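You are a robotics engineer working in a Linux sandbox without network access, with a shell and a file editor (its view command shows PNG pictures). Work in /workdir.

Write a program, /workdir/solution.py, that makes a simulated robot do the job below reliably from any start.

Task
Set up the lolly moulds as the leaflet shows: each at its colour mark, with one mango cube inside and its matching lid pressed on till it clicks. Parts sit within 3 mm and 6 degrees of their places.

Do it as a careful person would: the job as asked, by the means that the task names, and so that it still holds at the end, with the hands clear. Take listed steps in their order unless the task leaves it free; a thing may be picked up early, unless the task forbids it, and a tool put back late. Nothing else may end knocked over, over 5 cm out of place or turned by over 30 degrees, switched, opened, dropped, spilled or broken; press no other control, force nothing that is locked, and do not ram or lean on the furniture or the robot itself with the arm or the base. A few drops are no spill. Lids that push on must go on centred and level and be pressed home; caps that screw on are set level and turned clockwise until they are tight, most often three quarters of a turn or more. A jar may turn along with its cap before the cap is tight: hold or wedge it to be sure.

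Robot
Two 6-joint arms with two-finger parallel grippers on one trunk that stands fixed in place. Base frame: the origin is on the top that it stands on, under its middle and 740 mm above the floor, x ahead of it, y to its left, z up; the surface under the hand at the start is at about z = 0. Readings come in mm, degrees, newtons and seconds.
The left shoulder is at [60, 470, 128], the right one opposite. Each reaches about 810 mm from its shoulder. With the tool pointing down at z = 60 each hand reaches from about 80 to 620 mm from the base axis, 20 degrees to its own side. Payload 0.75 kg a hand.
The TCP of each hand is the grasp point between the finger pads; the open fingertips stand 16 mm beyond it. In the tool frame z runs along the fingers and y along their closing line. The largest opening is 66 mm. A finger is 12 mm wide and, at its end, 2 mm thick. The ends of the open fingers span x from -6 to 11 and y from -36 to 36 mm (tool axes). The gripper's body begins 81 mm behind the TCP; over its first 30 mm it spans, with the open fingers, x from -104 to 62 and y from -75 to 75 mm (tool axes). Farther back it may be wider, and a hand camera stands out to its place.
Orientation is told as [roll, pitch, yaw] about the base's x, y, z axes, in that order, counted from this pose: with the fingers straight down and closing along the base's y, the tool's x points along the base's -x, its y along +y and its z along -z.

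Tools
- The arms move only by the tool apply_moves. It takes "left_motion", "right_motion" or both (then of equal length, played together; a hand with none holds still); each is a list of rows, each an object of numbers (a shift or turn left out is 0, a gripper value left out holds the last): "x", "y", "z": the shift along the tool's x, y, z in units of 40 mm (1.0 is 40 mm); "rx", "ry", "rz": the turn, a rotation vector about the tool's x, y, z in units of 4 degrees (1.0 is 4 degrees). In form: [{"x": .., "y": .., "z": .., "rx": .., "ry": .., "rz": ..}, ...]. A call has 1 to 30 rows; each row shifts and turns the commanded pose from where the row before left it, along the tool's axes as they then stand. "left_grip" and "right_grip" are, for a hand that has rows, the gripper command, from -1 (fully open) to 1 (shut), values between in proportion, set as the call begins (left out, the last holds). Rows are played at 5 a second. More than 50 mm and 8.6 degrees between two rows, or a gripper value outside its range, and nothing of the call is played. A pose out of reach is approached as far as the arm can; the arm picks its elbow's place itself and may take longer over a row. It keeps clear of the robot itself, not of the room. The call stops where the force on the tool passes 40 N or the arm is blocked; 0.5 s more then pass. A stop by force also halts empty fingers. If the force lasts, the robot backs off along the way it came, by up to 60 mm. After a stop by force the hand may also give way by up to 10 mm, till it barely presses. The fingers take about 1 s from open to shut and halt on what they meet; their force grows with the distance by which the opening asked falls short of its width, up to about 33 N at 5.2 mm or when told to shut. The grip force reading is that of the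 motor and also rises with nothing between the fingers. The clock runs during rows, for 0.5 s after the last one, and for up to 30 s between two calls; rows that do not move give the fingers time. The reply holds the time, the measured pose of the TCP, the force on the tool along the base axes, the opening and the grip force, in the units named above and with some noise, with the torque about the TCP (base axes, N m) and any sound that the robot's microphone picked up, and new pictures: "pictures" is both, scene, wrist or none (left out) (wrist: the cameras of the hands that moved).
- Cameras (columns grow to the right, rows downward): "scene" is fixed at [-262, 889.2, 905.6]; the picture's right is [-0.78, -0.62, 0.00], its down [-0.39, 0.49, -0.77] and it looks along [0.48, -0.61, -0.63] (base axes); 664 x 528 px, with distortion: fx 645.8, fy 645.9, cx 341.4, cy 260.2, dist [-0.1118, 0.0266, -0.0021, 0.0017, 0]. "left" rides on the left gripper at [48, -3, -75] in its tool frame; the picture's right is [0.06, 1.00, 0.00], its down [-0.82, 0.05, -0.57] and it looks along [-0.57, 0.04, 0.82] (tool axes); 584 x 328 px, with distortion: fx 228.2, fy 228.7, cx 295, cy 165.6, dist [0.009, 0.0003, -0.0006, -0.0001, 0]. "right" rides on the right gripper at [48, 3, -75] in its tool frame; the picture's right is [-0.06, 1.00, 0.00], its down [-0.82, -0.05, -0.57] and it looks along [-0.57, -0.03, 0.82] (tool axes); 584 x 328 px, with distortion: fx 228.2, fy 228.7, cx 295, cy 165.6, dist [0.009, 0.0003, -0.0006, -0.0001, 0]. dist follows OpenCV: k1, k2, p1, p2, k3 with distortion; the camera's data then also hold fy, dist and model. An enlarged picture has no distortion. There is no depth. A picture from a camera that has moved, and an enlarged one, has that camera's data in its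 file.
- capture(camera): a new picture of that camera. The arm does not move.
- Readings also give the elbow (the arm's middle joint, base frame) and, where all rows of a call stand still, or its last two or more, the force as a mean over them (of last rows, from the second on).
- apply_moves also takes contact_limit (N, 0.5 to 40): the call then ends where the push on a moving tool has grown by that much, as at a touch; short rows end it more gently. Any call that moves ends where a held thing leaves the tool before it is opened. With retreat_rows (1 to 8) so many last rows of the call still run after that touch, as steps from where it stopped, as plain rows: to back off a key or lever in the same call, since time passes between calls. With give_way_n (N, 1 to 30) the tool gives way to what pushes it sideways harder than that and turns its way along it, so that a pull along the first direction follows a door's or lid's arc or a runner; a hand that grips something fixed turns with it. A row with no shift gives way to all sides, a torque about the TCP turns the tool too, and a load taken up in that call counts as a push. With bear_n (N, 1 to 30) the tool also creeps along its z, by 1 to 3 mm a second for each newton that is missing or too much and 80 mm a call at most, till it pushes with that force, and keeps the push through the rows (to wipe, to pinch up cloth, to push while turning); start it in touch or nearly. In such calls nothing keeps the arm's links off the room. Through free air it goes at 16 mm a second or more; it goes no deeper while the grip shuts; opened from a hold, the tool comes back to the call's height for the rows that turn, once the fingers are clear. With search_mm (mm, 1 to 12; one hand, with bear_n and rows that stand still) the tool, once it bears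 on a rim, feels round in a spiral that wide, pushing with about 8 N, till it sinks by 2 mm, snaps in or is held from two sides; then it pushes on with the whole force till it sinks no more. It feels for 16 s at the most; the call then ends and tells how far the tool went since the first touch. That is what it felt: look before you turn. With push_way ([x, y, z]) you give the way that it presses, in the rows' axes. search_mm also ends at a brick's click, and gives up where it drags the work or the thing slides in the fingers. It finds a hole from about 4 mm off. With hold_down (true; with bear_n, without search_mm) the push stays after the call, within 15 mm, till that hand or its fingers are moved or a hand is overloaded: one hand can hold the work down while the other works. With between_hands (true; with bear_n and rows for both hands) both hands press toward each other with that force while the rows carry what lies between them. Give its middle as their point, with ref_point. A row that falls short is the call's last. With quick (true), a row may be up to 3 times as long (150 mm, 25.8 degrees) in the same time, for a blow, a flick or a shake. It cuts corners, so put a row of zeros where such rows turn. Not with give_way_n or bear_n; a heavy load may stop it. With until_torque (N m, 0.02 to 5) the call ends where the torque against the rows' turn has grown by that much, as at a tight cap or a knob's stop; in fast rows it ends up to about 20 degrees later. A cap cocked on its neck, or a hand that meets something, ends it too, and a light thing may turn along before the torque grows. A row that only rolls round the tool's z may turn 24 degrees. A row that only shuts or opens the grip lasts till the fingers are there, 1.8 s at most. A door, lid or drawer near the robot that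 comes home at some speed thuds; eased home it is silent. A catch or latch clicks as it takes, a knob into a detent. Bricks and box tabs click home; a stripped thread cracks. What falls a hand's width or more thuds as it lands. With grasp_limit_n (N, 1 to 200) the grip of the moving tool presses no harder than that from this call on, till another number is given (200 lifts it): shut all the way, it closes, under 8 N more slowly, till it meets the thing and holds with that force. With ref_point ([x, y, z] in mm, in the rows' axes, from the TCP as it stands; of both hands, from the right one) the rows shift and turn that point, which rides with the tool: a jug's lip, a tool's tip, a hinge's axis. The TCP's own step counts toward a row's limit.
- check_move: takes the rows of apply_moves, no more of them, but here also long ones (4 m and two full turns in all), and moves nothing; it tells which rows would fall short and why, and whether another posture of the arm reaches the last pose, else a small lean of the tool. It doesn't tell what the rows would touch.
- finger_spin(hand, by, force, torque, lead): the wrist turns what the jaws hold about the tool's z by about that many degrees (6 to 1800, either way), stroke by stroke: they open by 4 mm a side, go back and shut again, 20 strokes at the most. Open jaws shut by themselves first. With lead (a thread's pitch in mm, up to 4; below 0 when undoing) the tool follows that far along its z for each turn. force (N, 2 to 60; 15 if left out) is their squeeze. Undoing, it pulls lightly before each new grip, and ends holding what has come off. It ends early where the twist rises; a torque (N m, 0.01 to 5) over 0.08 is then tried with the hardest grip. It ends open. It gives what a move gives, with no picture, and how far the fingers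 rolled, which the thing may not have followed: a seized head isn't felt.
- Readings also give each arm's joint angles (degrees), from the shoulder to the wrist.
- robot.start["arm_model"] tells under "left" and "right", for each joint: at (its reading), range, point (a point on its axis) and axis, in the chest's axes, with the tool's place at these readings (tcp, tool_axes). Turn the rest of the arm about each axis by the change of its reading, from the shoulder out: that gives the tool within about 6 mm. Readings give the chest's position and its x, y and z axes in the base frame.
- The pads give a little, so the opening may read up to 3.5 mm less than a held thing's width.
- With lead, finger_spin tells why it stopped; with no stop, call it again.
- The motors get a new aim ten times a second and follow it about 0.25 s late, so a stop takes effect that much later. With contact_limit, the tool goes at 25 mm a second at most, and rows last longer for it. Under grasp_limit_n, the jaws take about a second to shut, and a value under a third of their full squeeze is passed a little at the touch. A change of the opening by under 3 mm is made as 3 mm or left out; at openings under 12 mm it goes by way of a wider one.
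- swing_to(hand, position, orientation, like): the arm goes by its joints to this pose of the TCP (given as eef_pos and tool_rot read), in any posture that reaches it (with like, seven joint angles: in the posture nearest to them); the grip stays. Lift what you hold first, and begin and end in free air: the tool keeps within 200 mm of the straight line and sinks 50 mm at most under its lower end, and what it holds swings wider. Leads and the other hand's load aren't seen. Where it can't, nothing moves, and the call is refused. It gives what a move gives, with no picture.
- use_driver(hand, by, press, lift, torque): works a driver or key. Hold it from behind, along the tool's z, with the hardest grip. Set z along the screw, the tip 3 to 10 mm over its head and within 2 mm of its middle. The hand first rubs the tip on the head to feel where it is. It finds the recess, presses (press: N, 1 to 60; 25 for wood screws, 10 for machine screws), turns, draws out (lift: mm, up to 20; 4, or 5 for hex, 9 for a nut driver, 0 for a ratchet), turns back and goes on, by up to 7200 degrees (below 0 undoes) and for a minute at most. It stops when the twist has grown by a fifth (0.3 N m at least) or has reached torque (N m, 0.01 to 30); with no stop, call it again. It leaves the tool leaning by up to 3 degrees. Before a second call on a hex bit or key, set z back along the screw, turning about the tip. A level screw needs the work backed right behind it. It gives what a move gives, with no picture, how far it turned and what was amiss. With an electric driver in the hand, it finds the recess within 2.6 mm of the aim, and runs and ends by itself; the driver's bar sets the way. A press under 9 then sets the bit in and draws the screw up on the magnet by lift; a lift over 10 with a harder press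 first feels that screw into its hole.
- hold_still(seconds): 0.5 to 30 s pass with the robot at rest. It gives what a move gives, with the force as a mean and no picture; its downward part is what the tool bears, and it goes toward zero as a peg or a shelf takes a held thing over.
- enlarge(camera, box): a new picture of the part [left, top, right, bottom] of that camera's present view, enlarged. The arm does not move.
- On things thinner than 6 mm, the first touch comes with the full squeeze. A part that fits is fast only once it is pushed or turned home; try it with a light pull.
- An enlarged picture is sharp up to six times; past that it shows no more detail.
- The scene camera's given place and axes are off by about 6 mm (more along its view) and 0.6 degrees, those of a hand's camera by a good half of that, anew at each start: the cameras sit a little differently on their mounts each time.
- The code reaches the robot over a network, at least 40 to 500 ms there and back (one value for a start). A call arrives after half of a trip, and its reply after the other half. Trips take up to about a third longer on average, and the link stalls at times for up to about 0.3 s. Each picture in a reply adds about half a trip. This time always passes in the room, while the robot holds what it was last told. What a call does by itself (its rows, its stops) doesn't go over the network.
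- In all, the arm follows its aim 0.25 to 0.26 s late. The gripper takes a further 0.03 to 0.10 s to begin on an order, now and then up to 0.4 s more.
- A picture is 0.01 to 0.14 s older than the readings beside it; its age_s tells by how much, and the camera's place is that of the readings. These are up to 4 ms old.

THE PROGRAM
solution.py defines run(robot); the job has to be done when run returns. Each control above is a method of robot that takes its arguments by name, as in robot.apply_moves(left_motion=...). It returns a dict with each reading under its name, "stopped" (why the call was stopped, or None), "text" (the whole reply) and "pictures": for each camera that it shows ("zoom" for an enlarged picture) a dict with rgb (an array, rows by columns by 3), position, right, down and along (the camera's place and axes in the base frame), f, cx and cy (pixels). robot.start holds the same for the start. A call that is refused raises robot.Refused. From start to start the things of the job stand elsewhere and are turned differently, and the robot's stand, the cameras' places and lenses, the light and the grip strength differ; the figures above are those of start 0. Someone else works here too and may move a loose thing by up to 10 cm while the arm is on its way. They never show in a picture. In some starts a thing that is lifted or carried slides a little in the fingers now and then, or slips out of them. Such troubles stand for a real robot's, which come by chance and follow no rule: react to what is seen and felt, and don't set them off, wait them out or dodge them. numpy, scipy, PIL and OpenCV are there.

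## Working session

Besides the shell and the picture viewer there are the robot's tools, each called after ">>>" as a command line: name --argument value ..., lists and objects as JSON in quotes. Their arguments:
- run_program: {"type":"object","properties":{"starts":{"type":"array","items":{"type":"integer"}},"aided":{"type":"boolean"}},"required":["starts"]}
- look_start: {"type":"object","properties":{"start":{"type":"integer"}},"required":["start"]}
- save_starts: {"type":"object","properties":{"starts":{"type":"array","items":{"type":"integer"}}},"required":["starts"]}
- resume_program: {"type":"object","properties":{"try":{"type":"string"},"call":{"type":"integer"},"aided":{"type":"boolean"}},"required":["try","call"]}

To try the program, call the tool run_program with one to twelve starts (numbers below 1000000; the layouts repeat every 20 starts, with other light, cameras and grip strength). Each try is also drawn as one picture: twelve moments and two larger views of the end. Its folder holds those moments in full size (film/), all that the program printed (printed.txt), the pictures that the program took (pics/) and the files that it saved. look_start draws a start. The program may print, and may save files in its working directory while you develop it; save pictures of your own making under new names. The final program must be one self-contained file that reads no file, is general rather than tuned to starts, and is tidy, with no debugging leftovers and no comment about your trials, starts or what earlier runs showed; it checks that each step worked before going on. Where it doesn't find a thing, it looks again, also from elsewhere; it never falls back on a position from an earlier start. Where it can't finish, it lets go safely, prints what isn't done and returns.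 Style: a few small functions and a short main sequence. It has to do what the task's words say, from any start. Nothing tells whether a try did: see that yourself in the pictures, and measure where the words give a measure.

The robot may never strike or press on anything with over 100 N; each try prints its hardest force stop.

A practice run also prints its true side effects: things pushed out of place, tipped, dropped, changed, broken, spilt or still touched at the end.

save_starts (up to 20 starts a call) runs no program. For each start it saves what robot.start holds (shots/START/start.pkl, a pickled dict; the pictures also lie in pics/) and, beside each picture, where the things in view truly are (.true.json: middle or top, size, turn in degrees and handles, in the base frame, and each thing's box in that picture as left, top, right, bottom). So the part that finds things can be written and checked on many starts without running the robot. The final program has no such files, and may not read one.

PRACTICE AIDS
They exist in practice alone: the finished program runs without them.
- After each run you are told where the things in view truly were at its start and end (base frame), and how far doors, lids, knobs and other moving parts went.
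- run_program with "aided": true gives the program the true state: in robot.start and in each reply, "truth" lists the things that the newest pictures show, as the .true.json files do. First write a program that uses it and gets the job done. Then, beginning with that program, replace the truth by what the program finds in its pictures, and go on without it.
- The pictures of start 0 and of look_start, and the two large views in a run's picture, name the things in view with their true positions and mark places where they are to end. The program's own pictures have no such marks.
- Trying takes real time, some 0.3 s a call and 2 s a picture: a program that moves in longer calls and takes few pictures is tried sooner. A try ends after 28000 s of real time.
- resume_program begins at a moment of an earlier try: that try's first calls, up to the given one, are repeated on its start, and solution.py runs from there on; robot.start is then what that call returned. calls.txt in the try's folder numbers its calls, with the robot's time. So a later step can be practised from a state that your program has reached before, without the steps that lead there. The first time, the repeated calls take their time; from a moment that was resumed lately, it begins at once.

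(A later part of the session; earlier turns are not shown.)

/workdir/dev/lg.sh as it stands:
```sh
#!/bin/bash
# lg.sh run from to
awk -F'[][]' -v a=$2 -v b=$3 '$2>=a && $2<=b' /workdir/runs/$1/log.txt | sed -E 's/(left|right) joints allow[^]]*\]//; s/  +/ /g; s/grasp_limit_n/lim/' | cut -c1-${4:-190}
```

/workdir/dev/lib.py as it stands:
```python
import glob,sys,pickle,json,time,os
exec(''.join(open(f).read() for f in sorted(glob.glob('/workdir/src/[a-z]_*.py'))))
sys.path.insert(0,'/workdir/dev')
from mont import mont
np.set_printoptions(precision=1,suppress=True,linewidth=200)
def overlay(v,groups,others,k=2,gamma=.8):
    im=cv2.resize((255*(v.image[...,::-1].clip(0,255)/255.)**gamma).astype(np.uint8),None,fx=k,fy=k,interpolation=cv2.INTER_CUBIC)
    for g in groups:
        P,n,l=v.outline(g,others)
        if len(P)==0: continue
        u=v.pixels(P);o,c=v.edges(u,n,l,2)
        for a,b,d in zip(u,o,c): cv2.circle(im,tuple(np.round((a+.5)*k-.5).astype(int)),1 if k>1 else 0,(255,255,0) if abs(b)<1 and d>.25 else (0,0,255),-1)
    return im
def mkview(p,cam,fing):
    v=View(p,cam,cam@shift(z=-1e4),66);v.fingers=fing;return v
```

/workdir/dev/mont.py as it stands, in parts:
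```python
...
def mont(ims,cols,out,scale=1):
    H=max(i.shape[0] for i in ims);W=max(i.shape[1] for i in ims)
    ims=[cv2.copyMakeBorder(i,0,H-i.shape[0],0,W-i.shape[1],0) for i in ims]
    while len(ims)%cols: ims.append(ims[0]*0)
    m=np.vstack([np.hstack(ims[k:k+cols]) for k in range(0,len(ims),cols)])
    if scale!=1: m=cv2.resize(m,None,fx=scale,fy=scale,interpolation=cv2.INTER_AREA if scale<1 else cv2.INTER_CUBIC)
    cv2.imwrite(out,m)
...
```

```bash
cd /workdir; dev/lg.sh 021_start44 186 213 170; dev/lg.sh 021_start44 386 418 170; python3 dev/show.py 021_start44 3 0.45 $(grep -E "^\[(190|193|212|361|389|398|417|358|174)\] look" runs/021_start44/log.txt | awk '{print $3}')
```

```text
[186] l n1 <[383.3 151. 79.6] az-41 t34> F[-7.1 6.2 1.2] w61.6/0.2 g62 
[187] l n4 <[384.4 149.8 81. ] az-41 t34> F[-3.9 3.8 0.9] w42.8/33.0 g0 {'lim': '200'} 
[188] l n5 <[383.1 150.8 121.8] az-42 t34> F[-0.1 -1.6 -7.7] w42.8/32.8 
[190] look 50 left <[384.4 151.1 121.5] az-42 t34>
[190] held True moved in tool axes [-0.9 -0.7 -0.4] [-0. -0. 0.]
[190] take (left omould@[384. 151. 87.] <[383. 151.2 79.4] az-41 t34> <[-1.2 0. 74.9] az-0 t34>) -> True
[191] l n18 <[331.3 20.5 218.3] az-69 t1> F[-11.5 18.5 -8.7] w42.8/32.6 
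[193] look 51 left <[332.6 21.3 218.4] az-69 t1>
[193] stand True [-0.2 -0.3 -0. ] -0.07
[193] held True moved in tool axes [ 0.1 -0.3 -0.5] [ 0.2 -0. -0.9]
[194] l n9 <[391.6 -86.7 150.2] az-70 t34> F[ 12.9 -17.3 2.7] w42.8/32.9 
[194] aim (left H0,35,o,0) -> <[391.3 -89.7 82.2] az-70 t34>
[196] l n3 d[-0.6 -0.7 63.2] r[-0.4 0.1 -0.1] F[ 2.4 -3.3 3.8] w42.8/32.2 
[197] l n2 d[-0.4 -1.1 57.2] r[-0.2 -0.2 0. ] F[ 2.5 -3.4 4.5] w42.8/32.9 
[198] l n2 d[-0.5 -0.4 50.6] r[ 0.1 -0.1 0. ] F[ 1.3 -3. 4. ] w42.8/32.7 
[199] l n1 d[-1. -0. 48.8] r[ 0.2 -0. -0.1] F[ 2.4 -4.6 4.8] w42.8/32.5 
[200] l n1 d[-0.4 0.5 48.1] r[ 0.3 -0.1 -0.1] F[-4. 7.5 0.4] w42.8/32.8 
[201] l n1 d[-0.5 1. 45.1] r[ 0.6 -0. -0.1] F[-9.9 14. -2.7] w42.8/32.8 
[202] l n1 d[ 0.6 -1.1 41.1] r[-0. -0.2 -0.3] F[ 9.7 -15. 2.3] w42.8/32.8 
[203] l n4 d[ 1.3 -0.3 27.6] r[-0.3 -0.3 -0.1] F[-0.7 0.4 2.2] w42.8/32.9 
[204] l n3 d[ 0.3 -0.3 14.9] r[-0.1 0. 0.2] F[ 1.1 -3.6 2.7] w42.8/32.7 
[205] l n2 d[-0.6 -1. 2.8] r[-0.1 0.2 0.3] F[-0.1 -0.5 4.3] w42.8/32.5 
[205] put (left <[391.3 -89.7 82.2] az-70 t34> H0,35,o,0) -> True
[206] l n4 <[390.9 -91. 84.6] az-70 t35> F[ 1.1 -2.3 4.6] w56.8/0.0 g57 
[207] l n5 <[390.7 -90.4 107.7] az-71 t34> F[ 1.2 -2.4 -6.3] w56.8/0.0 
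[208] l n2 <[379.8 -61.6 157. ] az-70 t34> F[ 10.1 -16.4 0.3] w65.6/0.1 g66 
[208] let_go (left) -> None
[209] l n30 <[384.7 -80. 180.4] az37 t32> F[-12.9 17.4 -7.2] w65.6/0.1 
[210] l n14 <[387.8 -87.9 172.8] az90 t32> F[-14.2 18.9 -6.2] w65.6/0.0 
[212] look 52 left <[388.3 -88.8 173.7] az90 t32>
[212] stand True [-0.4 0.5 0.4] 0.11
[212] check (mould H0,35,o,0 False) -> False
[213] l n29 <[226.4 516.4 222.9] az0 t1> F[-4.6 -1.8 -6.3] w65.6/0.0 
[386] look 102 left <[449.2 159.5 121.8] az-18 t34>
[386] held True moved in tool axes [-0.8 -1. -0.2] [-0.1 -0.3 0.3]
[386] take (left omould@[449. 159. 88.] <[448.5 159.3 80.2] az-18 t34> <[-1.2 0. 74.9] az-0 t34>) -> True
[387] l n18 <[331.3 21.1 218.3] az-68 t1> F[-10.5 18.3 -9.6] w43.6/32.8 
[389] look 103 left <[332.6 21.8 218.4] az-68 t1>
[389] stand True [ 0.6 -0.3 0.2] -0.06
[389] held True moved in tool axes [-0.1 0.1 0.2] [0. 0. 0.]
[390] l n13 <[388.3 -88.5 146.8] az-54 t33> F[ 12.8 -22.8 1.8] w43.6/32.6 
[390] aim (left H0,35,o,0) -> <[391.4 -88.7 82. ] az-54 t34>
[392] l n1 d[-2. -2.3 65.2] r[-0.2 0.2 -0.3] F[ 9.2 -17.2 2.3] w43.6/32.6 
[393] l n2 d[-0. -4.9 63.7] r[-1.3 -0.5 -0.2] F[ 8.7 -17. 7. ] w43.2/32.5 
[394] l n4 d[ 0.7 -5.2 63.2] r[-1.6 -0.9 0. ] F[-1. 0.5 12.8] w43.2/32.7 
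[394] put (left <[391.4 -88.7 82. ] az-54 t34> H0,35,o,0) -> False
[395] l n4 <[391.1 -88.8 155.5] az-54 t34> F[-10.1 15. -4.2] w43.2/32.3 
[396] l n11 <[335.1 22.4 207.1] az-53 t0> F[ 3.1 -6. 5.4] w43.2/32.2 
[398] TRUE stand [376.0, -56.0] -160.0
[398] look 104 left <[336.3 23.4 206.9] az-53 t0>
[398] stand True [-0.6 0.2 -0.3] -0.69
[398] held True moved in tool axes [ 0.1 0.4 -0.4] [-0.1 0.7 0.6]
[399] l n13 <[388.5 -86.9 143.1] az-54 t33> F[ 12.9 -21. 0.9] w43.2/32.9 
[399] aim (left H0,35,o,0) -> <[390.2 -88.8 81.4] az-54 t35>
[401] l n1 d[-1.7 -0.6 62.1] r[0.1 0.3 0. ] F[ 10.1 -20. 0. ] w43.2/32.9 
[402] l n2 d[ 0.3 -1. 57.4] r[-0.3 0.1 -0. ] F[ 9.6 -18.1 1.8] w43.2/32.2 
[403] l n3 d[ 1. 1.1 47.9] r[ 0. -0.3 -0.1] F[-0.5 1.6 -0.1] w43.2/32.5 
[404] l n1 d[ 0.9 0.9 47.9] r[-0. -0.2 -0.1] F[-1.7 3.3 -1.4] w43.2/33.1 
[405] l n1 d[-0.6 -1.3 48.4] r[-0.6 0.1 -0. ] F[ 2.3 -5.3 2.4] w43.2/32.6 
[406] l n1 d[-0.4 -0.7 47.4] r[-0.4 0.1 -0.1] F[ 5.7 -9.6 2.7] w43.2/32.4 
[407] l n2 d[ 0.3 0.5 44.8] r[-0.2 -0. -0.1] F[ 1. -2.9 3. ] w43.2/32.2 
[408] l n3 d[ 1.5 0.4 29.4] r[-0.3 -0.4 -0. ] F[ 1.9 -1.2 3.4] w43.2/32.8 
[409] l n3 d[ 0.2 -0.3 13.2] r[ 0. -0.2 0.1] F[ 1.1 -1.5 5. ] w43.2/32.9 
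[410] l n2 d[-0.2 0.1 1.2] r[ 0. -0.2 0.1] F[ 1.3 -1.2 3.7] w43.2/32.5 
[410] put (left <[390.2 -88.8 81.4] az-54 t35> H0,35,o,0) -> True
[411] l n4 <[389.6 -88.1 79.6] az-54 t34> F[-5.2 8.4 0.9] w57.6/0.0 g57 
[412] l n5 <[388.2 -89.1 106.1] az-54 t34> F[ 1.4 -1.8 -7. ] w57.6/0.1 
[413] l n2 <[374.3 -64. 156.5] az-54 t35> F[ 8.6 -15.9 -0.3] w66.0/0.1 g66 
[413] let_go (left) -> None
[414] l n30 <[381.8 -83. 174.8] az59 t31> F[-4.9 7.6 -1.1] w66.0/0.0 
[415] l n8 <[383.3 -87.5 172.3] az90 t32> F[-14.2 18.1 -5.5] w66.0/0.1 
[417] look 105 left <[384.6 -89.1 172.9] az90 t32>
[417] stand True [-0.6 0.2 1. ] 0.17
[417] check (mould H0,35,o,0 False) -> False
[418] l n29 <[225.3 516.6 222.3] az0 t1> F[-4.7 -2.8 -6.8] w66.0/0.0 
```

View /tmp/z.png

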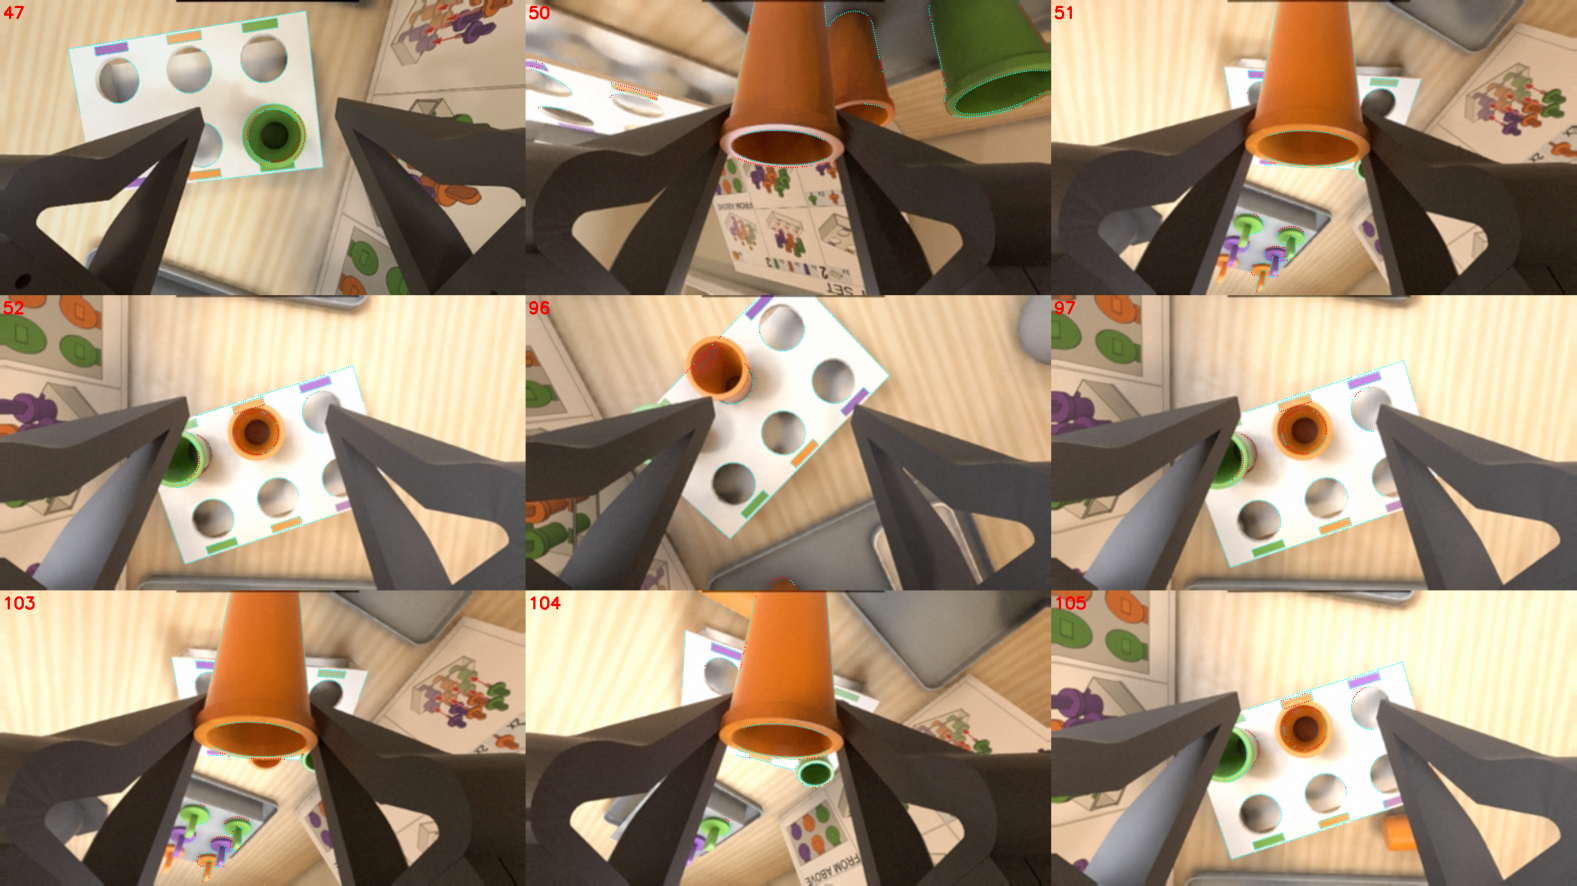

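>>> save_starts --starts '[100,101,102,103,104,105,106,107,108,109,110,111,112,113,114,115,116,117,118,119]'

```text
shots/100: start.pkl, pics/000_scene.true.json, pics/000_right.true.json, pics/000_left.true.json
shots/101: start.pkl, pics/000_scene.true.json, pics/000_right.true.json, pics/000_left.true.json
shots/102: start.pkl, pics/000_scene.true.json, pics/000_right.true.json, pics/000_left.true.json
shots/103: start.pkl, pics/000_scene.true.json, pics/000_right.true.json, pics/000_left.true.json
shots/104: start.pkl, pics/000_scene.true.json, pics/000_right.true.json, pics/000_left.true.json
shots/105: start.pkl, pics/000_scene.true.json, pics/000_right.true.json, pics/000_left.true.json
shots/106: start.pkl, pics/000_scene.true.json, pics/000_right.true.json, pics/000_left.true.json
shots/107: start.pkl, pics/000_scene.true.json, pics/000_right.true.json, pics/000_left.true.json
shots/108: start.pkl, pics/000_scene.true.json, pics/000_right.true.json, pics/000_left.true.json
shots/109: start.pkl, pics/000_scene.true.json, pics/000_right.true.json, pics/000_left.true.json
shots/110: start.pkl, pics/000_scene.true.json, pics/000_right.true.json, pics/000_left.true.json
shots/111: start.pkl, pics/000_scene.true.json, pics/000_right.true.json, pics/000_left.true.json
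shots/112: start.pkl, pics/000_scene.true.json, pics/000_right.true.json, pics/000_left.true.json
shots/113: start.pkl, pics/000_scene.true.json, pics/000_right.true.json, pics/000_left.true.json
shots/114: start.pkl, pics/000_scene.true.json, pics/000_right.true.json, pics/000_left.true.json
shots/115: start.pkl, pics/000_scene.true.json, pics/000_right.true.json, pics/000_left.true.json
shots/116: start.pkl, pics/000_scene.true.json, pics/000_right.true.json, pics/000_left.true.json
shots/117: start.pkl, pics/000_scene.true.json, pics/000_right.true.json, pics/000_left.true.json
shots/118: start.pkl, pics/000_scene.true.json, pics/000_right.true.json, pics/000_left.true.json
shots/119: start.pkl, pics/000_scene.true.json, pics/000_right.true.json, pics/000_left.true.json
```

>>> save_starts --starts '[120,121,122,123,124,125,126,127,128,129,130,131,132,133,134,135,136,137,138,139]'

```text
shots/120: start.pkl, pics/000_scene.true.json, pics/000_right.true.json, pics/000_left.true.json
shots/121: start.pkl, pics/000_scene.true.json, pics/000_right.true.json, pics/000_left.true.json
shots/122: start.pkl, pics/000_scene.true.json, pics/000_right.true.json, pics/000_left.true.json
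shots/123: start.pkl, pics/000_scene.true.json, pics/000_right.true.json, pics/000_left.true.json
shots/124: start.pkl, pics/000_scene.true.json, pics/000_right.true.json, pics/000_left.true.json
shots/125: start.pkl, pics/000_scene.true.json, pics/000_right.true.json, pics/000_left.true.json
shots/126: start.pkl, pics/000_scene.true.json, pics/000_right.true.json, pics/000_left.true.json
shots/127: start.pkl, pics/000_scene.true.json, pics/000_right.true.json, pics/000_left.true.json
shots/128: start.pkl, pics/000_scene.true.json, pics/000_right.true.json, pics/000_left.true.json
shots/129: start.pkl, pics/000_scene.true.json, pics/000_right.true.json, pics/000_left.true.json
shots/130: start.pkl, pics/000_scene.true.json, pics/000_right.true.json, pics/000_left.true.json
shots/131: start.pkl, pics/000_scene.true.json, pics/000_right.true.json, pics/000_left.true.json
shots/132: start.pkl, pics/000_scene.true.json, pics/000_right.true.json, pics/000_left.true.json
shots/133: start.pkl, pics/000_scene.true.json, pics/000_right.true.json, pics/000_left.true.json
shots/134: start.pkl, pics/000_scene.true.json, pics/000_right.true.json, pics/000_left.true.json
shots/135: start.pkl, pics/000_scene.true.json, pics/000_right.true.json, pics/000_left.true.json
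shots/136: start.pkl, pics/000_scene.true.json, pics/000_right.true.json, pics/000_left.true.json
shots/137: start.pkl, pics/000_scene.true.json, pics/000_right.true.json, pics/000_left.true.json
shots/138: start.pkl, pics/000_scene.true.json, pics/000_right.true.json, pics/000_left.true.json
shots/139: start.pkl, pics/000_scene.true.json, pics/000_right.true.json, pics/000_left.true.json
```

>>> save_starts --starts '[140,141,142,143,144,145,146,147,148,149,150,151,152,153,154,155,156,157,158,159]'

```text
shots/140: start.pkl, pics/000_scene.true.json, pics/000_right.true.json, pics/000_left.true.json
shots/141: start.pkl, pics/000_scene.true.json, pics/000_right.true.json, pics/000_left.true.json
shots/142: start.pkl, pics/000_scene.true.json, pics/000_right.true.json, pics/000_left.true.json
shots/143: start.pkl, pics/000_scene.true.json, pics/000_right.true.json, pics/000_left.true.json
shots/144: start.pkl, pics/000_scene.true.json, pics/000_right.true.json, pics/000_left.true.json
shots/145: start.pkl, pics/000_scene.true.json, pics/000_right.true.json, pics/000_left.true.json
shots/146: start.pkl, pics/000_scene.true.json, pics/000_right.true.json, pics/000_left.true.json
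shots/147: start.pkl, pics/000_scene.true.json, pics/000_right.true.json, pics/000_left.true.json
shots/148: start.pkl, pics/000_scene.true.json, pics/000_right.true.json, pics/000_left.true.json
shots/149: start.pkl, pics/000_scene.true.json, pics/000_right.true.json, pics/000_left.true.json
shots/150: start.pkl, pics/000_scene.true.json, pics/000_right.true.json, pics/000_left.true.json
shots/151: start.pkl, pics/000_scene.true.json, pics/000_right.true.json, pics/000_left.true.json
shots/152: start.pkl, pics/000_scene.true.json, pics/000_right.true.json, pics/000_left.true.json
shots/153: start.pkl, pics/000_scene.true.json, pics/000_right.true.json, pics/000_left.true.json
shots/154: start.pkl, pics/000_scene.true.json, pics/000_right.true.json, pics/000_left.true.json
shots/155: start.pkl, pics/000_scene.true.json, pics/000_right.true.json, pics/000_left.true.json
shots/156: start.pkl, pics/000_scene.true.json, pics/000_right.true.json, pics/000_left.true.json
shots/157: start.pkl, pics/000_scene.true.json, pics/000_right.true.json, pics/000_left.true.json
shots/158: start.pkl, pics/000_scene.true.json, pics/000_right.true.json, pics/000_left.true.json
shots/159: start.pkl, pics/000_scene.true.json, pics/000_right.true.json, pics/000_left.true.json
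```

>>> save_starts --starts '[160,161,162,163,164,165,166,167,168,169,170,171,172,173,174,175,176,177,44,51]'

```text
shots/160: start.pkl, pics/000_scene.true.json, pics/000_right.true.json, pics/000_left.true.json
shots/161: start.pkl, pics/000_scene.true.json, pics/000_right.true.json, pics/000_left.true.json
shots/162: start.pkl, pics/000_scene.true.json, pics/000_right.true.json, pics/000_left.true.json
shots/163: start.pkl, pics/000_scene.true.json, pics/000_right.true.json, pics/000_left.true.json
shots/164: start.pkl, pics/000_scene.true.json, pics/000_right.true.json, pics/000_left.true.json
shots/165: start.pkl, pics/000_scene.true.json, pics/000_right.true.json, pics/000_left.true.json
shots/166: start.pkl, pics/000_scene.true.json, pics/000_right.true.json, pics/000_left.true.json
shots/167: start.pkl, pics/000_scene.true.json, pics/000_right.true.json, pics/000_left.true.json
shots/168: start.pkl, pics/000_scene.true.json, pics/000_right.true.json, pics/000_left.true.json
shots/169: start.pkl, pics/000_scene.true.json, pics/000_right.true.json, pics/000_left.true.json
shots/170: start.pkl, pics/000_scene.true.json, pics/000_right.true.json, pics/000_left.true.json
shots/171: start.pkl, pics/000_scene.true.json, pics/000_right.true.json, pics/000_left.true.json
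shots/172: start.pkl, pics/000_scene.true.json, pics/000_right.true.json, pics/000_left.true.json
shots/173: start.pkl, pics/000_scene.true.json, pics/000_right.true.json, pics/000_left.true.json
shots/174: start.pkl, pics/000_scene.true.json, pics/000_right.true.json, pics/000_left.true.json
shots/175: start.pkl, pics/000_scene.true.json, pics/000_right.true.json, pics/000_left.true.json
shots/176: start.pkl, pics/000_scene.true.json, pics/000_right.true.json, pics/000_left.true.json
shots/177: start.pkl, pics/000_scene.true.json, pics/000_right.true.json, pics/000_left.true.json
shots/44: start.pkl, pics/000_scene.true.json, pics/000_right.true.json, pics/000_left.true.json
shots/51: start.pkl, pics/000_scene.true.json, pics/000_right.true.json, pics/000_left.true.json
```

```bash
cd /workdir; cat > dev/light.py <<'E'
import glob,cv2,numpy as np,os,sys
sys.path.insert(0,'/workdir/dev');from mont import mont
np.set_printoptions(precision=2,suppress=True,linewidth=220)
R={}
for d in glob.glob('/workdir/shots/*')+glob.glob('/workdir/runs/02*'):
    s=int(d.split('start')[-1] if 'runs' in d else d.split('/')[-1])
    for c in ('left','right'):
        f=f'{d}/pics/000_{c}.png'
        if not os.path.exists(f): continue
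        im=cv2.imread(f)[...,::-1].astype(float);top=im[:110].reshape(-1,3);k=(top[:,0]>top[:,2]*1.1)&(top.sum(1)>np.percentile(top.sum(1),40))
        w=np.median(top[k],0) if k.any() else np.zeros(3)
        noise=np.median(np.abs(im-cv2.GaussianBlur(im,(0,0),1.2)))
        R[s,c]=(w,(im[...,0]>250).mean(),noise,f,im.mean())
K=sorted(R,key=lambda k:R[k][0][1])
print('G of wood',np.percentile([R[k][0][1] for k in K],[0,5,25,50,75,95,100]))
p=lambda k:f'{k[0]}{k[1][0]}{R[k][0].astype(int)}'
print('dark',*map(p,K[:8]));print('bright',*map(p,K[-18:]))
for name,key in (('r/g',lambda k:R[k][0][0]/R[k][0][1]),('b/g',lambda k:R[k][0][2]/R[k][0][1])):
    Q=sorted(K,key=key);print(name,'low',*map(p,Q[:5]),'\n   high',*map(p,Q[-5:]))
Q=sorted(K,key=lambda k:R[k][2]);print('noise',*[(k,round(R[k][2],1)) for k in Q[-5:]])
print([ (k[0],k[1][0],int(R[k][0][1])) for k in K if 20<=k[0]<=52 and (R[k][0][1]>200 or R[k][0][1]<125)])
sel=K[:3]+K[-6:]+sorted(K,key=lambda k:R[k][0][2]/R[k][0][1])[:2]+[Q[-1]]
ims=[]
for k in sel:
    im=cv2.imread(R[k][3]);cv2.putText(im,f'{k[0]}{k[1][0]}',(6,30),0,1,(0,0,255),2);ims.append(im)
mont(ims,4,'/tmp/z.png',.66)
E
python3 dev/light.py
```

```text
G of wood [101.   131.95 153.   168.   181.25 200.   213.  ]
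dark 126l[118 101  77] 122l[128 101  82] 142l[139 105  81] 29l[138 106  79] 12l[142 110  77] 27l[148 116  84] 108l[160 120  81] 146l[158 123  84]
bright 102r[229 198 161] 142r[220 198 170] 173l[239 198 164] 164l[240 199 161] 130r[236 200 155] 109r[251 200 152] 16r[233 200 187] 155r[233 200 160] 137r[235 203 163] 163l[250 204 160] 149r[231 204 162] 106l[245 205 167] 111r[241 206 179] 167r[250 206 168] 107r[253 206 166] 173r[243 210 174] 2r[254 212 169] 18r[253 213 168]
r/g low 132r[210 196 156] 42r[210 195 161] 170l[159 144 118] 122r[210 190 165] 142r[220 198 170] 
   high 106r[224 169 132] 108l[160 120  81] 165r[229 170 133] 131r[194 141 101] 140r[202 145  93]
b/g low 18l[204 154  98] 140r[202 145  93] 28r[175 133  89] 154l[179 137  92] 108l[160 120  81] 
   high 100r[229 188 164] 123l[199 171 150] 16l[210 180 165] 148r[209 176 162] 16r[233 200 187]
noise ((7, 'right'), np.float64(1.9)) ((112, 'left'), np.float64(1.9)) ((156, 'right'), np.float64(1.9)) ((168, 'left'), np.float64(1.9)) ((157, 'right'), np.float64(1.9))
[(29, 'l', 106), (27, 'l', 116)]
```

View /tmp/z.png

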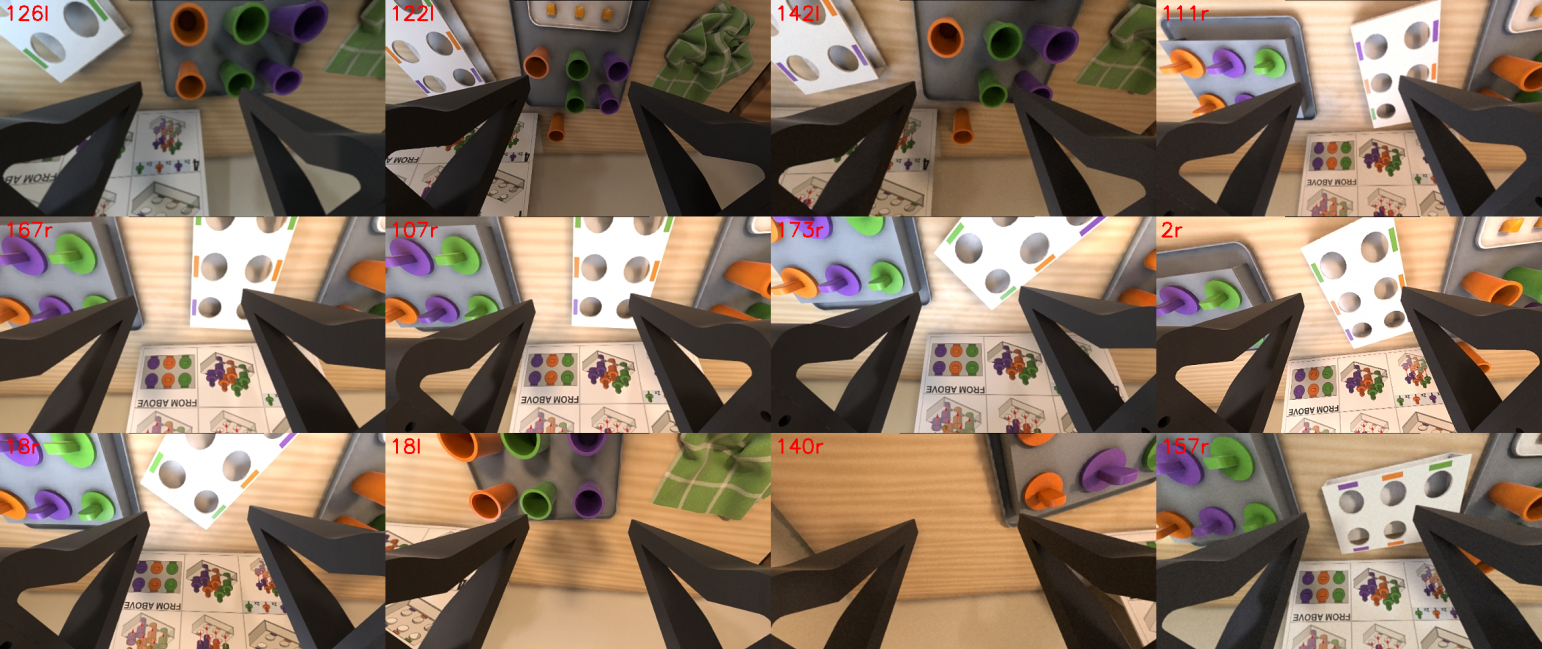

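```bash
cd /workdir; ls; wc -l src/*; cat build.sh; cat src/a_geom.py src/b_things.py src/c_view.py
```

```text
__pycache__
build.sh
dev
old
pics
runs
shots
solution.py
src
start0
   85 src/a_geom.py
   76 src/b_things.py
  183 src/c_view.py
  175 src/d_arm.py
   89 src/e_scene.py
   74 src/f_plan.py
  327 src/g_steps.py
 1009 total
#!/bin/bash
cd /workdir; cat src/[a-z]_*.py > solution.py
if [ "$1" != final ]; then cat dev/wrap.py $1 >> solution.py; fi
python3 -m py_compile solution.py && wc -l solution.py
"""Sets up the lolly moulds in the leaflet's order: moulds, then mango cubes, then lids.

Each arm first calibrates itself on the stand. All things are then located by fitting their outlines in the
hand cameras' pictures, and each is looked at before it is taken, while it is held and after it is put down.
Lengths are in mm and angles in degrees; a pose is a 4 x 4 matrix.
"""
from collections import Counter, namedtuple
from itertools import product

import cv2
import numpy as np
from numpy.linalg import inv, norm
from scipy.ndimage import gaussian_filter
from scipy.optimize import least_squares
from scipy.spatial.transform import Rotation

COLOURS = ("green", "orange", "purple")
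Hole = namedtuple("Hole", "x y colour yaw")
HOLES = [Hole(x, y, colour, 0) for x, colour in zip((-70, 0, 70), COLOURS) for y in (-35, 35)]


# ---------------------------------------------------------------- geometry

def shift(x=0.0, y=0.0, z=0.0):
    pose = np.eye(4)
    pose[:3, 3] = x, y, z
    return pose


def turn(axis, angle):
    i, j = {"x": (1, 2), "y": (2, 0), "z": (0, 1)}[axis]
    pose, c, s = np.eye(4), np.cos(np.radians(angle)), np.sin(np.radians(angle))
    pose[i, i], pose[i, j], pose[j, i], pose[j, j] = c, -s, s, c
    return pose


def frame(rotation, position):
    pose = shift(*position)
    pose[:3, :3] = rotation
    return pose


def screw(step):
    """The pose given by a shift and a rotation vector."""
    return frame(Rotation.from_rotvec(step[3:], degrees=True).as_matrix(), step[:3])


def unscrew(pose):
    return np.r_[pose[:3, 3], Rotation.from_matrix(pose[:3, :3]).as_rotvec(degrees=True)]


def placed(pose, points):
    return np.asarray(points, float) @ pose[:3, :3].T + pose[:3, 3]


def heading(vector):
    return np.degrees(np.arctan2(vector[1], vector[0]))


def lean(pose):
    """The angle between the pose's z axis and the vertical."""
    return np.degrees(np.arccos(np.clip(pose[2, 2], -1, 1)))


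def apart(a, b):
    return norm((a - b)[:3, 3])


def near(a, b, distance, angle):
    miss = unscrew(inv(a) @ b)
    return norm(miss[:3]) < distance and norm(miss[3:]) < angle


def pointing(azimuth, tilt):
    """A tool that points down, its camera looking toward the azimuth, then tilted that way."""
    return turn("z", azimuth) @ turn("y", 180 - tilt)


def ring(radius, z, x=0, y=0):
    angles = np.radians(np.arange(0, 360, 9))
    return np.c_[x + radius * np.cos(angles), y + radius * np.sin(angles), np.full(len(angles), z)]


def box(xs, ys, zs):
    return np.array(list(product(xs, ys, zs)), float)


# ---------------------------------------------------------------- the things

# How each kind may rest, the turn after which it looks the same, its width in the grip and its height in the stand.
RESTS = {"stand": [shift()], "mould": [shift(z=3.5)], "cube": [shift(z=16)], "lid": [shift(z=49.5)]}
SYMMETRY = {"stand": 360, "mould": 15, "cube": 90, "lid": 180}
WIDTH = {"mould": 44, "cube": 18, "lid": 12}
SEAT = {"mould": 7, "cube": 20, "lid": 83}
RIM = 3.7  # how much higher a lid lies on the mould's rim than in its seat
LAID = shift(z=85)  # a lid that lies on a mould and is not pressed home
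ASKEW = [turn("z", way) @ shift(6, 0, 4) @ turn("y", 10) @ turn("z", -way) for way in range(0, 360, 45)]  # how it may lean there


class Thing:
    """A part of the set. Its origin is its foot; a lid's is under its flange and a cube's in its middle."""

    def __init__(self, kind, colour, rest, pose=None, hole=None):
        self.kind, self.colour, self.rest, self.pose, self.hole = kind, colour, rest, pose, hole
        self.seen = None

    def middle(self):
        return placed(self.pose, (0, 0, {"stand": 26, "mould": 41, "cube": 0, "lid": 10}[self.kind]))

    def resting(self):
        """The nearest pose in which it rests."""
        if self.rest is LAID:
            return self.pose
        return shift(*self.pose[:2, 3]) @ turn("z", heading((self.pose @ inv(self.rest))[:, 0])) @ self.rest

    def parts(self, eye):
        """Convex pieces with their look, in the order in which they cover each other for this eye."""
        c = self.colour
        if self.kind == "stand":
            plate = box(range(-112, 113, 28), range(-70, 71, 35), [52])
            parts = [(np.r_[plate, plate - (0, 0, 52)], None), (plate, "white")]
            for x, y, mark, _ in HOLES:
                parts += [(ring(21.4, 52, x, y), "dark"), (box((x - 16, x + 16), np.sign(y) * np.r_[60, 68], [52]), mark)]
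            return parts
        if self.kind == "mould":
            foot = ring(20.4, 45) if self.hole else ring(18.5, 0)
            parts = [(np.r_[foot, ring(21.6, 76)], c), (np.r_[ring(23.6, 76), ring(23.6, 82)], c)]
            return parts + [(ring(19.7, 82), "dark")] * bool(eye[2] > 92)
        if self.kind == "lid":
            profile = [(8.8, 9.5), (12.2, 36), (11, 44), (5.5, 47.5)]
            handle = np.concatenate([box((-x, x), (-5.6, 5.6), [z]) for x, z in profile])
            parts = [(np.r_[ring(27, 0), ring(27, 9.5)], c), (handle, c)]
            return parts if eye[2] > 0 else parts[::-1]
        return [] if self.hole else [(box((-8.2, 8.2), (-8.2, 8.2), (-8, 8)), c)]

    def distance(self, points):
        """Roughly how far the points are from the thing."""
        x, y, z = np.abs((points - self.middle()) @ self.pose[:3, :3]).T
        if self.kind == "stand":
            return np.max([x - 112, y - 70, z - 26], 0)
        if self.kind == "mould":
            return np.maximum(np.hypot(x, y) - 24, z - 41)
        if self.kind == "lid":
            return np.minimum(np.maximum(np.hypot(x, y) - 27, z - 2), np.max([x - 13, y - 6, z - 38], 0))
        return np.max([x, y, z], 0) - 11


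def finger(width, side, margin):
    """The corners of one finger in the tool frame."""
    sections = [(-1, 9, 2, 16 + margin), (-24, 26, 22, -42), (-20, 20, 22, -70)]
    return np.concatenate([box((a - margin, b + margin), side * (width / 2 + np.r_[-margin, thick + margin]), [z])
                           for a, b, thick, z in sections])


def hand(width):
    """Points on the fingers, their rail and the cameras, in the tool frame."""
    fingers = np.r_[finger(width, -1, 0), finger(width, 1, 0)].reshape(2, 3, 4, 3)
    edges = np.linspace(fingers[:, 0], fingers[:, 1], 7).reshape(-1, 3)
    rail = box((-20, 20), range(-75, 76, 15), [-81])
    cameras = [box([x], (-22, 0, 22), [z]) for x, z in ((40, -80), (60, -70), (72, -90), (-50, -88), (-78, -90), (-104, -92), (-120, -116))]
    return np.concatenate([edges, rail, *cameras])


# ---------------------------------------------------------------- seeing

# Mixes of red, green and blue in which a piece is brighter than its surroundings.
CHANNELS = {"green": (-0.75, 1, -0.5), "purple": (0.3, -1.3, 1), "orange": (1, -1, -0.5), "mango": (0.6, 0.1, -1),
            "white": (0, 0, 1), "dark": (-0.33, -0.33, -0.33), "shade": (0.6, 0.6, 0.6)}
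# How far a fit may shift and turn a thing, along and about three axes.
ANY_POSE = (20, 20, 20, 5, 5, 5)
ON_SURFACE = (20, 20, 1.0, 0.15, 0.15, 20)
ON_MOULD = (20, 20, 1.0, 3, 3, 20)


def camera_pose(picture):
    axes = Rotation.from_matrix(np.c_[picture["right"], picture["down"], picture["along"]])
    return frame(axes.as_matrix(), picture["position"])


class View:
    """One picture of a hand camera."""

    def __init__(self, picture, camera, tool, width):
        self.camera, self.eye, self.size = camera, camera[:3, 3], np.array(picture["rgb"].shape[1::-1])
        self.lens = np.array([[picture["f"], 0, picture["cx"]], [0, picture["fy"], picture["cy"]], [0, 0, 1]])
        maps = cv2.initUndistortRectifyMap(self.lens, np.array(picture["dist"], float), None, self.lens, self.size, cv2.CV_32FC1)
        straight = cv2.remap(picture["rgb"].astype(np.float32), *maps, cv2.INTER_CUBIC, borderMode=cv2.BORDER_REPLICATE)
        self.image = cv2.GaussianBlur(straight, (0, 0), 0.7).clip(0)
        self.fingers = np.zeros(self.image.shape[:2], np.uint8)
        for side in (-1, 1):
            corners = self.pixels(placed(tool, finger(width, side, 1.5)))
            cv2.fillConvexPoly(self.fingers, cv2.convexHull(corners.round().astype(np.int32)), 1)
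        r, g, b = np.moveaxis(self.image / (self.image.max(2, keepdims=True) + 8), 2, 0)
        tints = {"green": (g - np.maximum(r, b) - 0.06) / 0.12, "purple": (np.minimum(r, b) - g - 0.03) / 0.1,
                 "orange": np.minimum(r - g - 0.3, r - b - 0.42) / 0.12,
                 "mango": np.minimum(r - b - 0.5, 0.52 - r + g) / 0.1 * (r > g)}
        self.tint = {name: np.clip(tint, 0, 1) for name, tint in tints.items()}

    def pixels(self, points):
        local = (points - self.eye) @ self.camera[:3, :3]
        return local[..., :2] / np.maximum(local[..., 2:], 5) * self.lens.diagonal()[:2] + self.lens[:2, 2]

    def sample(self, image, pixels):
        pixels = pixels.astype(np.float32)
        return cv2.remap(image, pixels[..., 0], pixels[..., 1], cv2.INTER_LINEAR)

    def overlapping(self, thing, others):
        """Those of the others that may touch the thing in the picture."""
        rays = np.array([t.middle() - self.eye for t in (thing, *others)])
        ranges = norm(rays, axis=1)
        cones = np.arcsin(np.minimum([{"stand": 150, "cube": 25}.get(t.kind, 55) for t in (thing, *others)] / ranges, 1))
        angles = np.arccos(np.clip(rays @ rays[0] / ranges / ranges[0], -1, 1))
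        return [t for t, touches in zip(others, (angles < cones + cones[0])[1:]) if touches and t is not thing]

    def draw(self, things):
        """A picture of piece numbers, and for each number its thing, its look and its outline's corners."""
        numbers, pieces = np.zeros(self.fingers.shape, np.int32), [(None, None, None)]
        for thing in sorted(things, key=lambda t: (t.kind != "stand", -norm(t.middle() - self.eye))):
            for corners, look in thing.parts(placed(inv(thing.pose), self.eye)):
                corners = placed(thing.pose, corners)
                corners = corners[(corners - self.eye) @ self.camera[:3, 2] > 15]
                if len(corners) > 2:
                    pixels = self.pixels(corners).astype(np.float32)
                    hull = cv2.convexHull(pixels, returnPoints=False)[:, 0]
                    cv2.fillConvexPoly(numbers, (pixels[hull] * 16).round().astype(np.int32), len(pieces), shift=4)
                    pieces.append((thing, look, corners[np.r_[hull, hull[0]]]))
        numbers[self.fingers > 0] = len(pieces)
        return numbers, pieces + [(None, None, None)]

    def outline(self, group, others):
        """Points on the visible edges of the group, with their outward normals and the channels that show them."""
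        numbers, pieces = self.draw([*group, *(t for t in self.overlapping(group[0], others) if t not in group)])
        found = [(np.zeros((0, 3)), np.zeros((0, 2)), np.zeros(0, "U6"))]
        for number, (thing, look, corners) in enumerate(pieces):
            if thing not in group or look is None:
                continue
            sides = np.diff(self.pixels(corners), axis=0)
            lengths = np.r_[0, np.cumsum(norm(sides, axis=1))]
            spots = np.arange(1, lengths[-1], 2.5)
            nearness = 1 / ((corners - self.eye) @ self.camera[:3, 2])
            points = np.stack([np.interp(spots, lengths, c * nearness) / np.interp(spots, lengths, nearness) for c in corners.T], -1)
            normals = sides[np.searchsorted(lengths, spots) - 1, ::-1] * (1, -1)
            normals /= norm(normals, axis=1, keepdims=True)
            pixels = self.pixels(points)
            inside = ((pixels > 4) & (pixels < self.size - 5)).all(1)
            if thing.kind == "stand" and look not in COLOURS:
                # The plate's edges are sharp only where they hide its sides.
                downward = ((self.pixels(points - (0, 0, 4)) - pixels) * normals).sum(1)
                inside &= downward * (1 if look == "white" else -1) < 0.7
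            points, normals, pixels = points[inside], normals[inside], pixels[inside]
            inner, outer = (numbers[tuple((pixels + d * normals).round().astype(int).T[::-1])] for d in (-1.5, 2.5))
            alike = np.array([piece[1] == look for piece in pieces])[outer]
            own = np.array([piece[0] is thing and thing.kind == "lid" for piece in pieces])[outer]
            keep = (inner == number) & (outer < number) & (own | ~alike)
            found.append((points[keep], normals[keep], np.where(alike, "shade", look)[keep]))
        return map(np.concatenate, zip(*found))

    def edges(self, pixels, normals, looks, reach):
        """How far along each normal the picture has an edge, and how clear it is (0 to 1)."""
        steps = np.arange(-reach - 1, reach + 1.1, 0.5)
        mixes = np.array([CHANNELS[look] for look in looks])
        values = (self.sample(self.image, pixels[:, None] + steps[:, None] * normals[:, None]) * mixes[:, None]).sum(2)
        drop, steps, rows = values[:, :-2] - values[:, 2:], steps[1:-1], np.arange(len(pixels))
        drop[looks == "shade"] = np.abs(drop[looks == "shade"])
        peak = (drop[:, 1:-1] >= drop[:, :-2]) & (drop[:, 1:-1] >= drop[:, 2:])
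        best = np.argmax(drop[:, 1:-1] * peak * np.exp(-0.5 * (steps[1:-1] / reach) ** 2), 1)
        a, b, c = (drop[rows, best + i] for i in range(3))
        offsets = steps[best + 1] + 0.25 * np.clip((a - c) / np.minimum(a - 2 * b + c, -1e-3), -1, 1)
        return offsets, np.clip((b - 1.5) / 6, 0, 1) * peak[rows, best]

    def fit(self, group, others, freedom, reaches, axes=np.eye(4)):
        """Moves the group as one body onto its edges in the picture, seeking them within each reach in turn.

        Returns the share of its outline that lies on edges and the information matrix of its pose.
        """
        lead, axes = group[0], np.kron(np.eye(2), axes[:3, :3])
        prior, moved = axes @ np.diag(np.array(freedom, float) ** -2) @ axes.T, np.zeros(6)
        for reach in reaches:
            points, normals, looks = self.outline(group, others)
            if len(points) < 15:
                return 0.0, prior
            pixels, pivot = self.pixels(points), shift(*lead.middle())
            slack = np.maximum(1, (1.5 if lead.kind == "cube" else 0.6) * self.lens[0, 0] / ((points - self.eye) @ self.camera[:3, 2]))
            reach = max(reach, 2 * np.median(slack))
            offsets, clear = self.edges(pixels, normals, looks, reach)
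            slope = np.stack([((self.pixels(points + 0.1 * e) - pixels) * normals).sum(1) * 10 for e in np.eye(3)], 1)
            slope, step = np.c_[slope, np.radians(np.cross(points - pivot[:3, 3], slope))], np.zeros(6)
            for scale in reach / np.arange(2, 14, 2):
                weighted = slope.T * clear / (1 + ((offsets - slope @ step) / np.maximum(scale, 0.4 * slack)) ** 2) / slack ** 2
                information = weighted @ slope + prior
                step = np.linalg.solve(information, weighted @ offsets - prior @ moved)
            moved += step
            for thing in group:
                thing.pose = pivot @ screw(step) @ inv(pivot) @ thing.pose
        on_edge = (np.abs(offsets - slope @ step) < slack) & (clear > 0.25)
        return on_edge.mean(), information

    def filled(self, thing, others):
        """The share of the thing's coloured pieces that shows their colour, and how much of them is in view."""
        numbers, pieces = self.draw([thing, *self.overlapping(thing, others)])
        own = [(n, look, corners) for n, (owner, look, corners) in enumerate(pieces) if owner is thing and look in self.tint]
        if not own:
            return 0.0, 0.0
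        tints = np.concatenate([self.tint[look][numbers == n] for n, look, _ in own])
        whole = cv2.contourArea(cv2.convexHull(self.pixels(np.concatenate([c for _, _, c in own])).astype(np.float32)))
        inside = sum((numbers == n).sum() for n, piece in enumerate(pieces) if piece[0] is thing)
        return tints.sum() / max(len(tints), 1), inside / max(whole, 1)

    def contents(self, mould):
        """A measure that a cube in the mould raises: it makes a pattern on the bottom and tints the glossy wall."""
        wall, bottom = (self.sample(self.image, self.pixels(placed(mould.pose, rings))) + 1 for rings in
                        ([ring(17, z) for z in (20, 27, 34, 41)], [ring(radius, 21) for radius in (4, 6, 8, 10)]))
        wall, bottom = np.median(wall, (0, 1)), bottom.sum(2)
        pattern = norm(np.fft.rfft(bottom / bottom.mean())[:, 2:6], axis=1).mean() / 20
        return pattern - 2 * norm(wall / wall.sum() - (0.6, 0.37, 0.03))

    def guesses(self, thing, others, count):
        """The poses at which the thing, resting as it does, would best cover free pixels of its colours."""
        numbers, pieces = self.draw(others)
        free = np.array([owner is None or owner.kind == "stand" for owner, _, _ in pieces[:-1]] + [False])[numbers]
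        pieces = [(p[::max(1, len(p) // 11)], look) for p, look in thing.parts((0, 0, 0)) if look in self.tint]
        maps = {look: cv2.GaussianBlur(self.tint[look] * free, (0, 0), 1.5) for _, look in pieces}
        steps = np.arange(-400, 401, 5.0)
        spots = box(self.eye[0] + steps, self.eye[1] + steps, [0])
        pixels = self.pixels(spots + (0, 0, {"cube": 17, "lid": 55}.get(thing.kind, 45)))
        likely = ((pixels > 0) & (pixels < self.size)).all(1) & (norm(spots - self.eye, axis=1) < 560)
        if thing.kind != "stand":
            likely &= self.sample(maps[thing.colour], pixels[None])[0] > 0.15
        spots = spots[likely]
        if len(spots) == 0:
            return []
        yaws = {"stand": range(0, 360, 5), "mould": [0]}.get(thing.kind, range(0, SYMMETRY[thing.kind], 30))
        rests = [turn("z", yaw) @ thing.rest for yaw in yaws]
        scores = np.zeros((len(rests), len(spots)))
        for (i, rest), (corners, look) in product(enumerate(rests), pieces):
            for scale, weight in ((0.7, 1.0), (2.0, -0.5)):
                points = placed(rest, corners.mean(0) + scale * (corners - corners.mean(0)))
                scores[i] += weight * self.sample(maps[look], self.pixels(spots[:, None] + points)).mean(1) / len(pieces)
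        poses = []
        while len(poses) < count and scores.max() > 0.2:
            i, k = np.unravel_index(scores.argmax(), scores.shape)
            poses.append(shift(*spots[k]) @ rests[i])
            scores[:, norm(spots - spots[k], axis=1) < 18] = 0
        return poses
```

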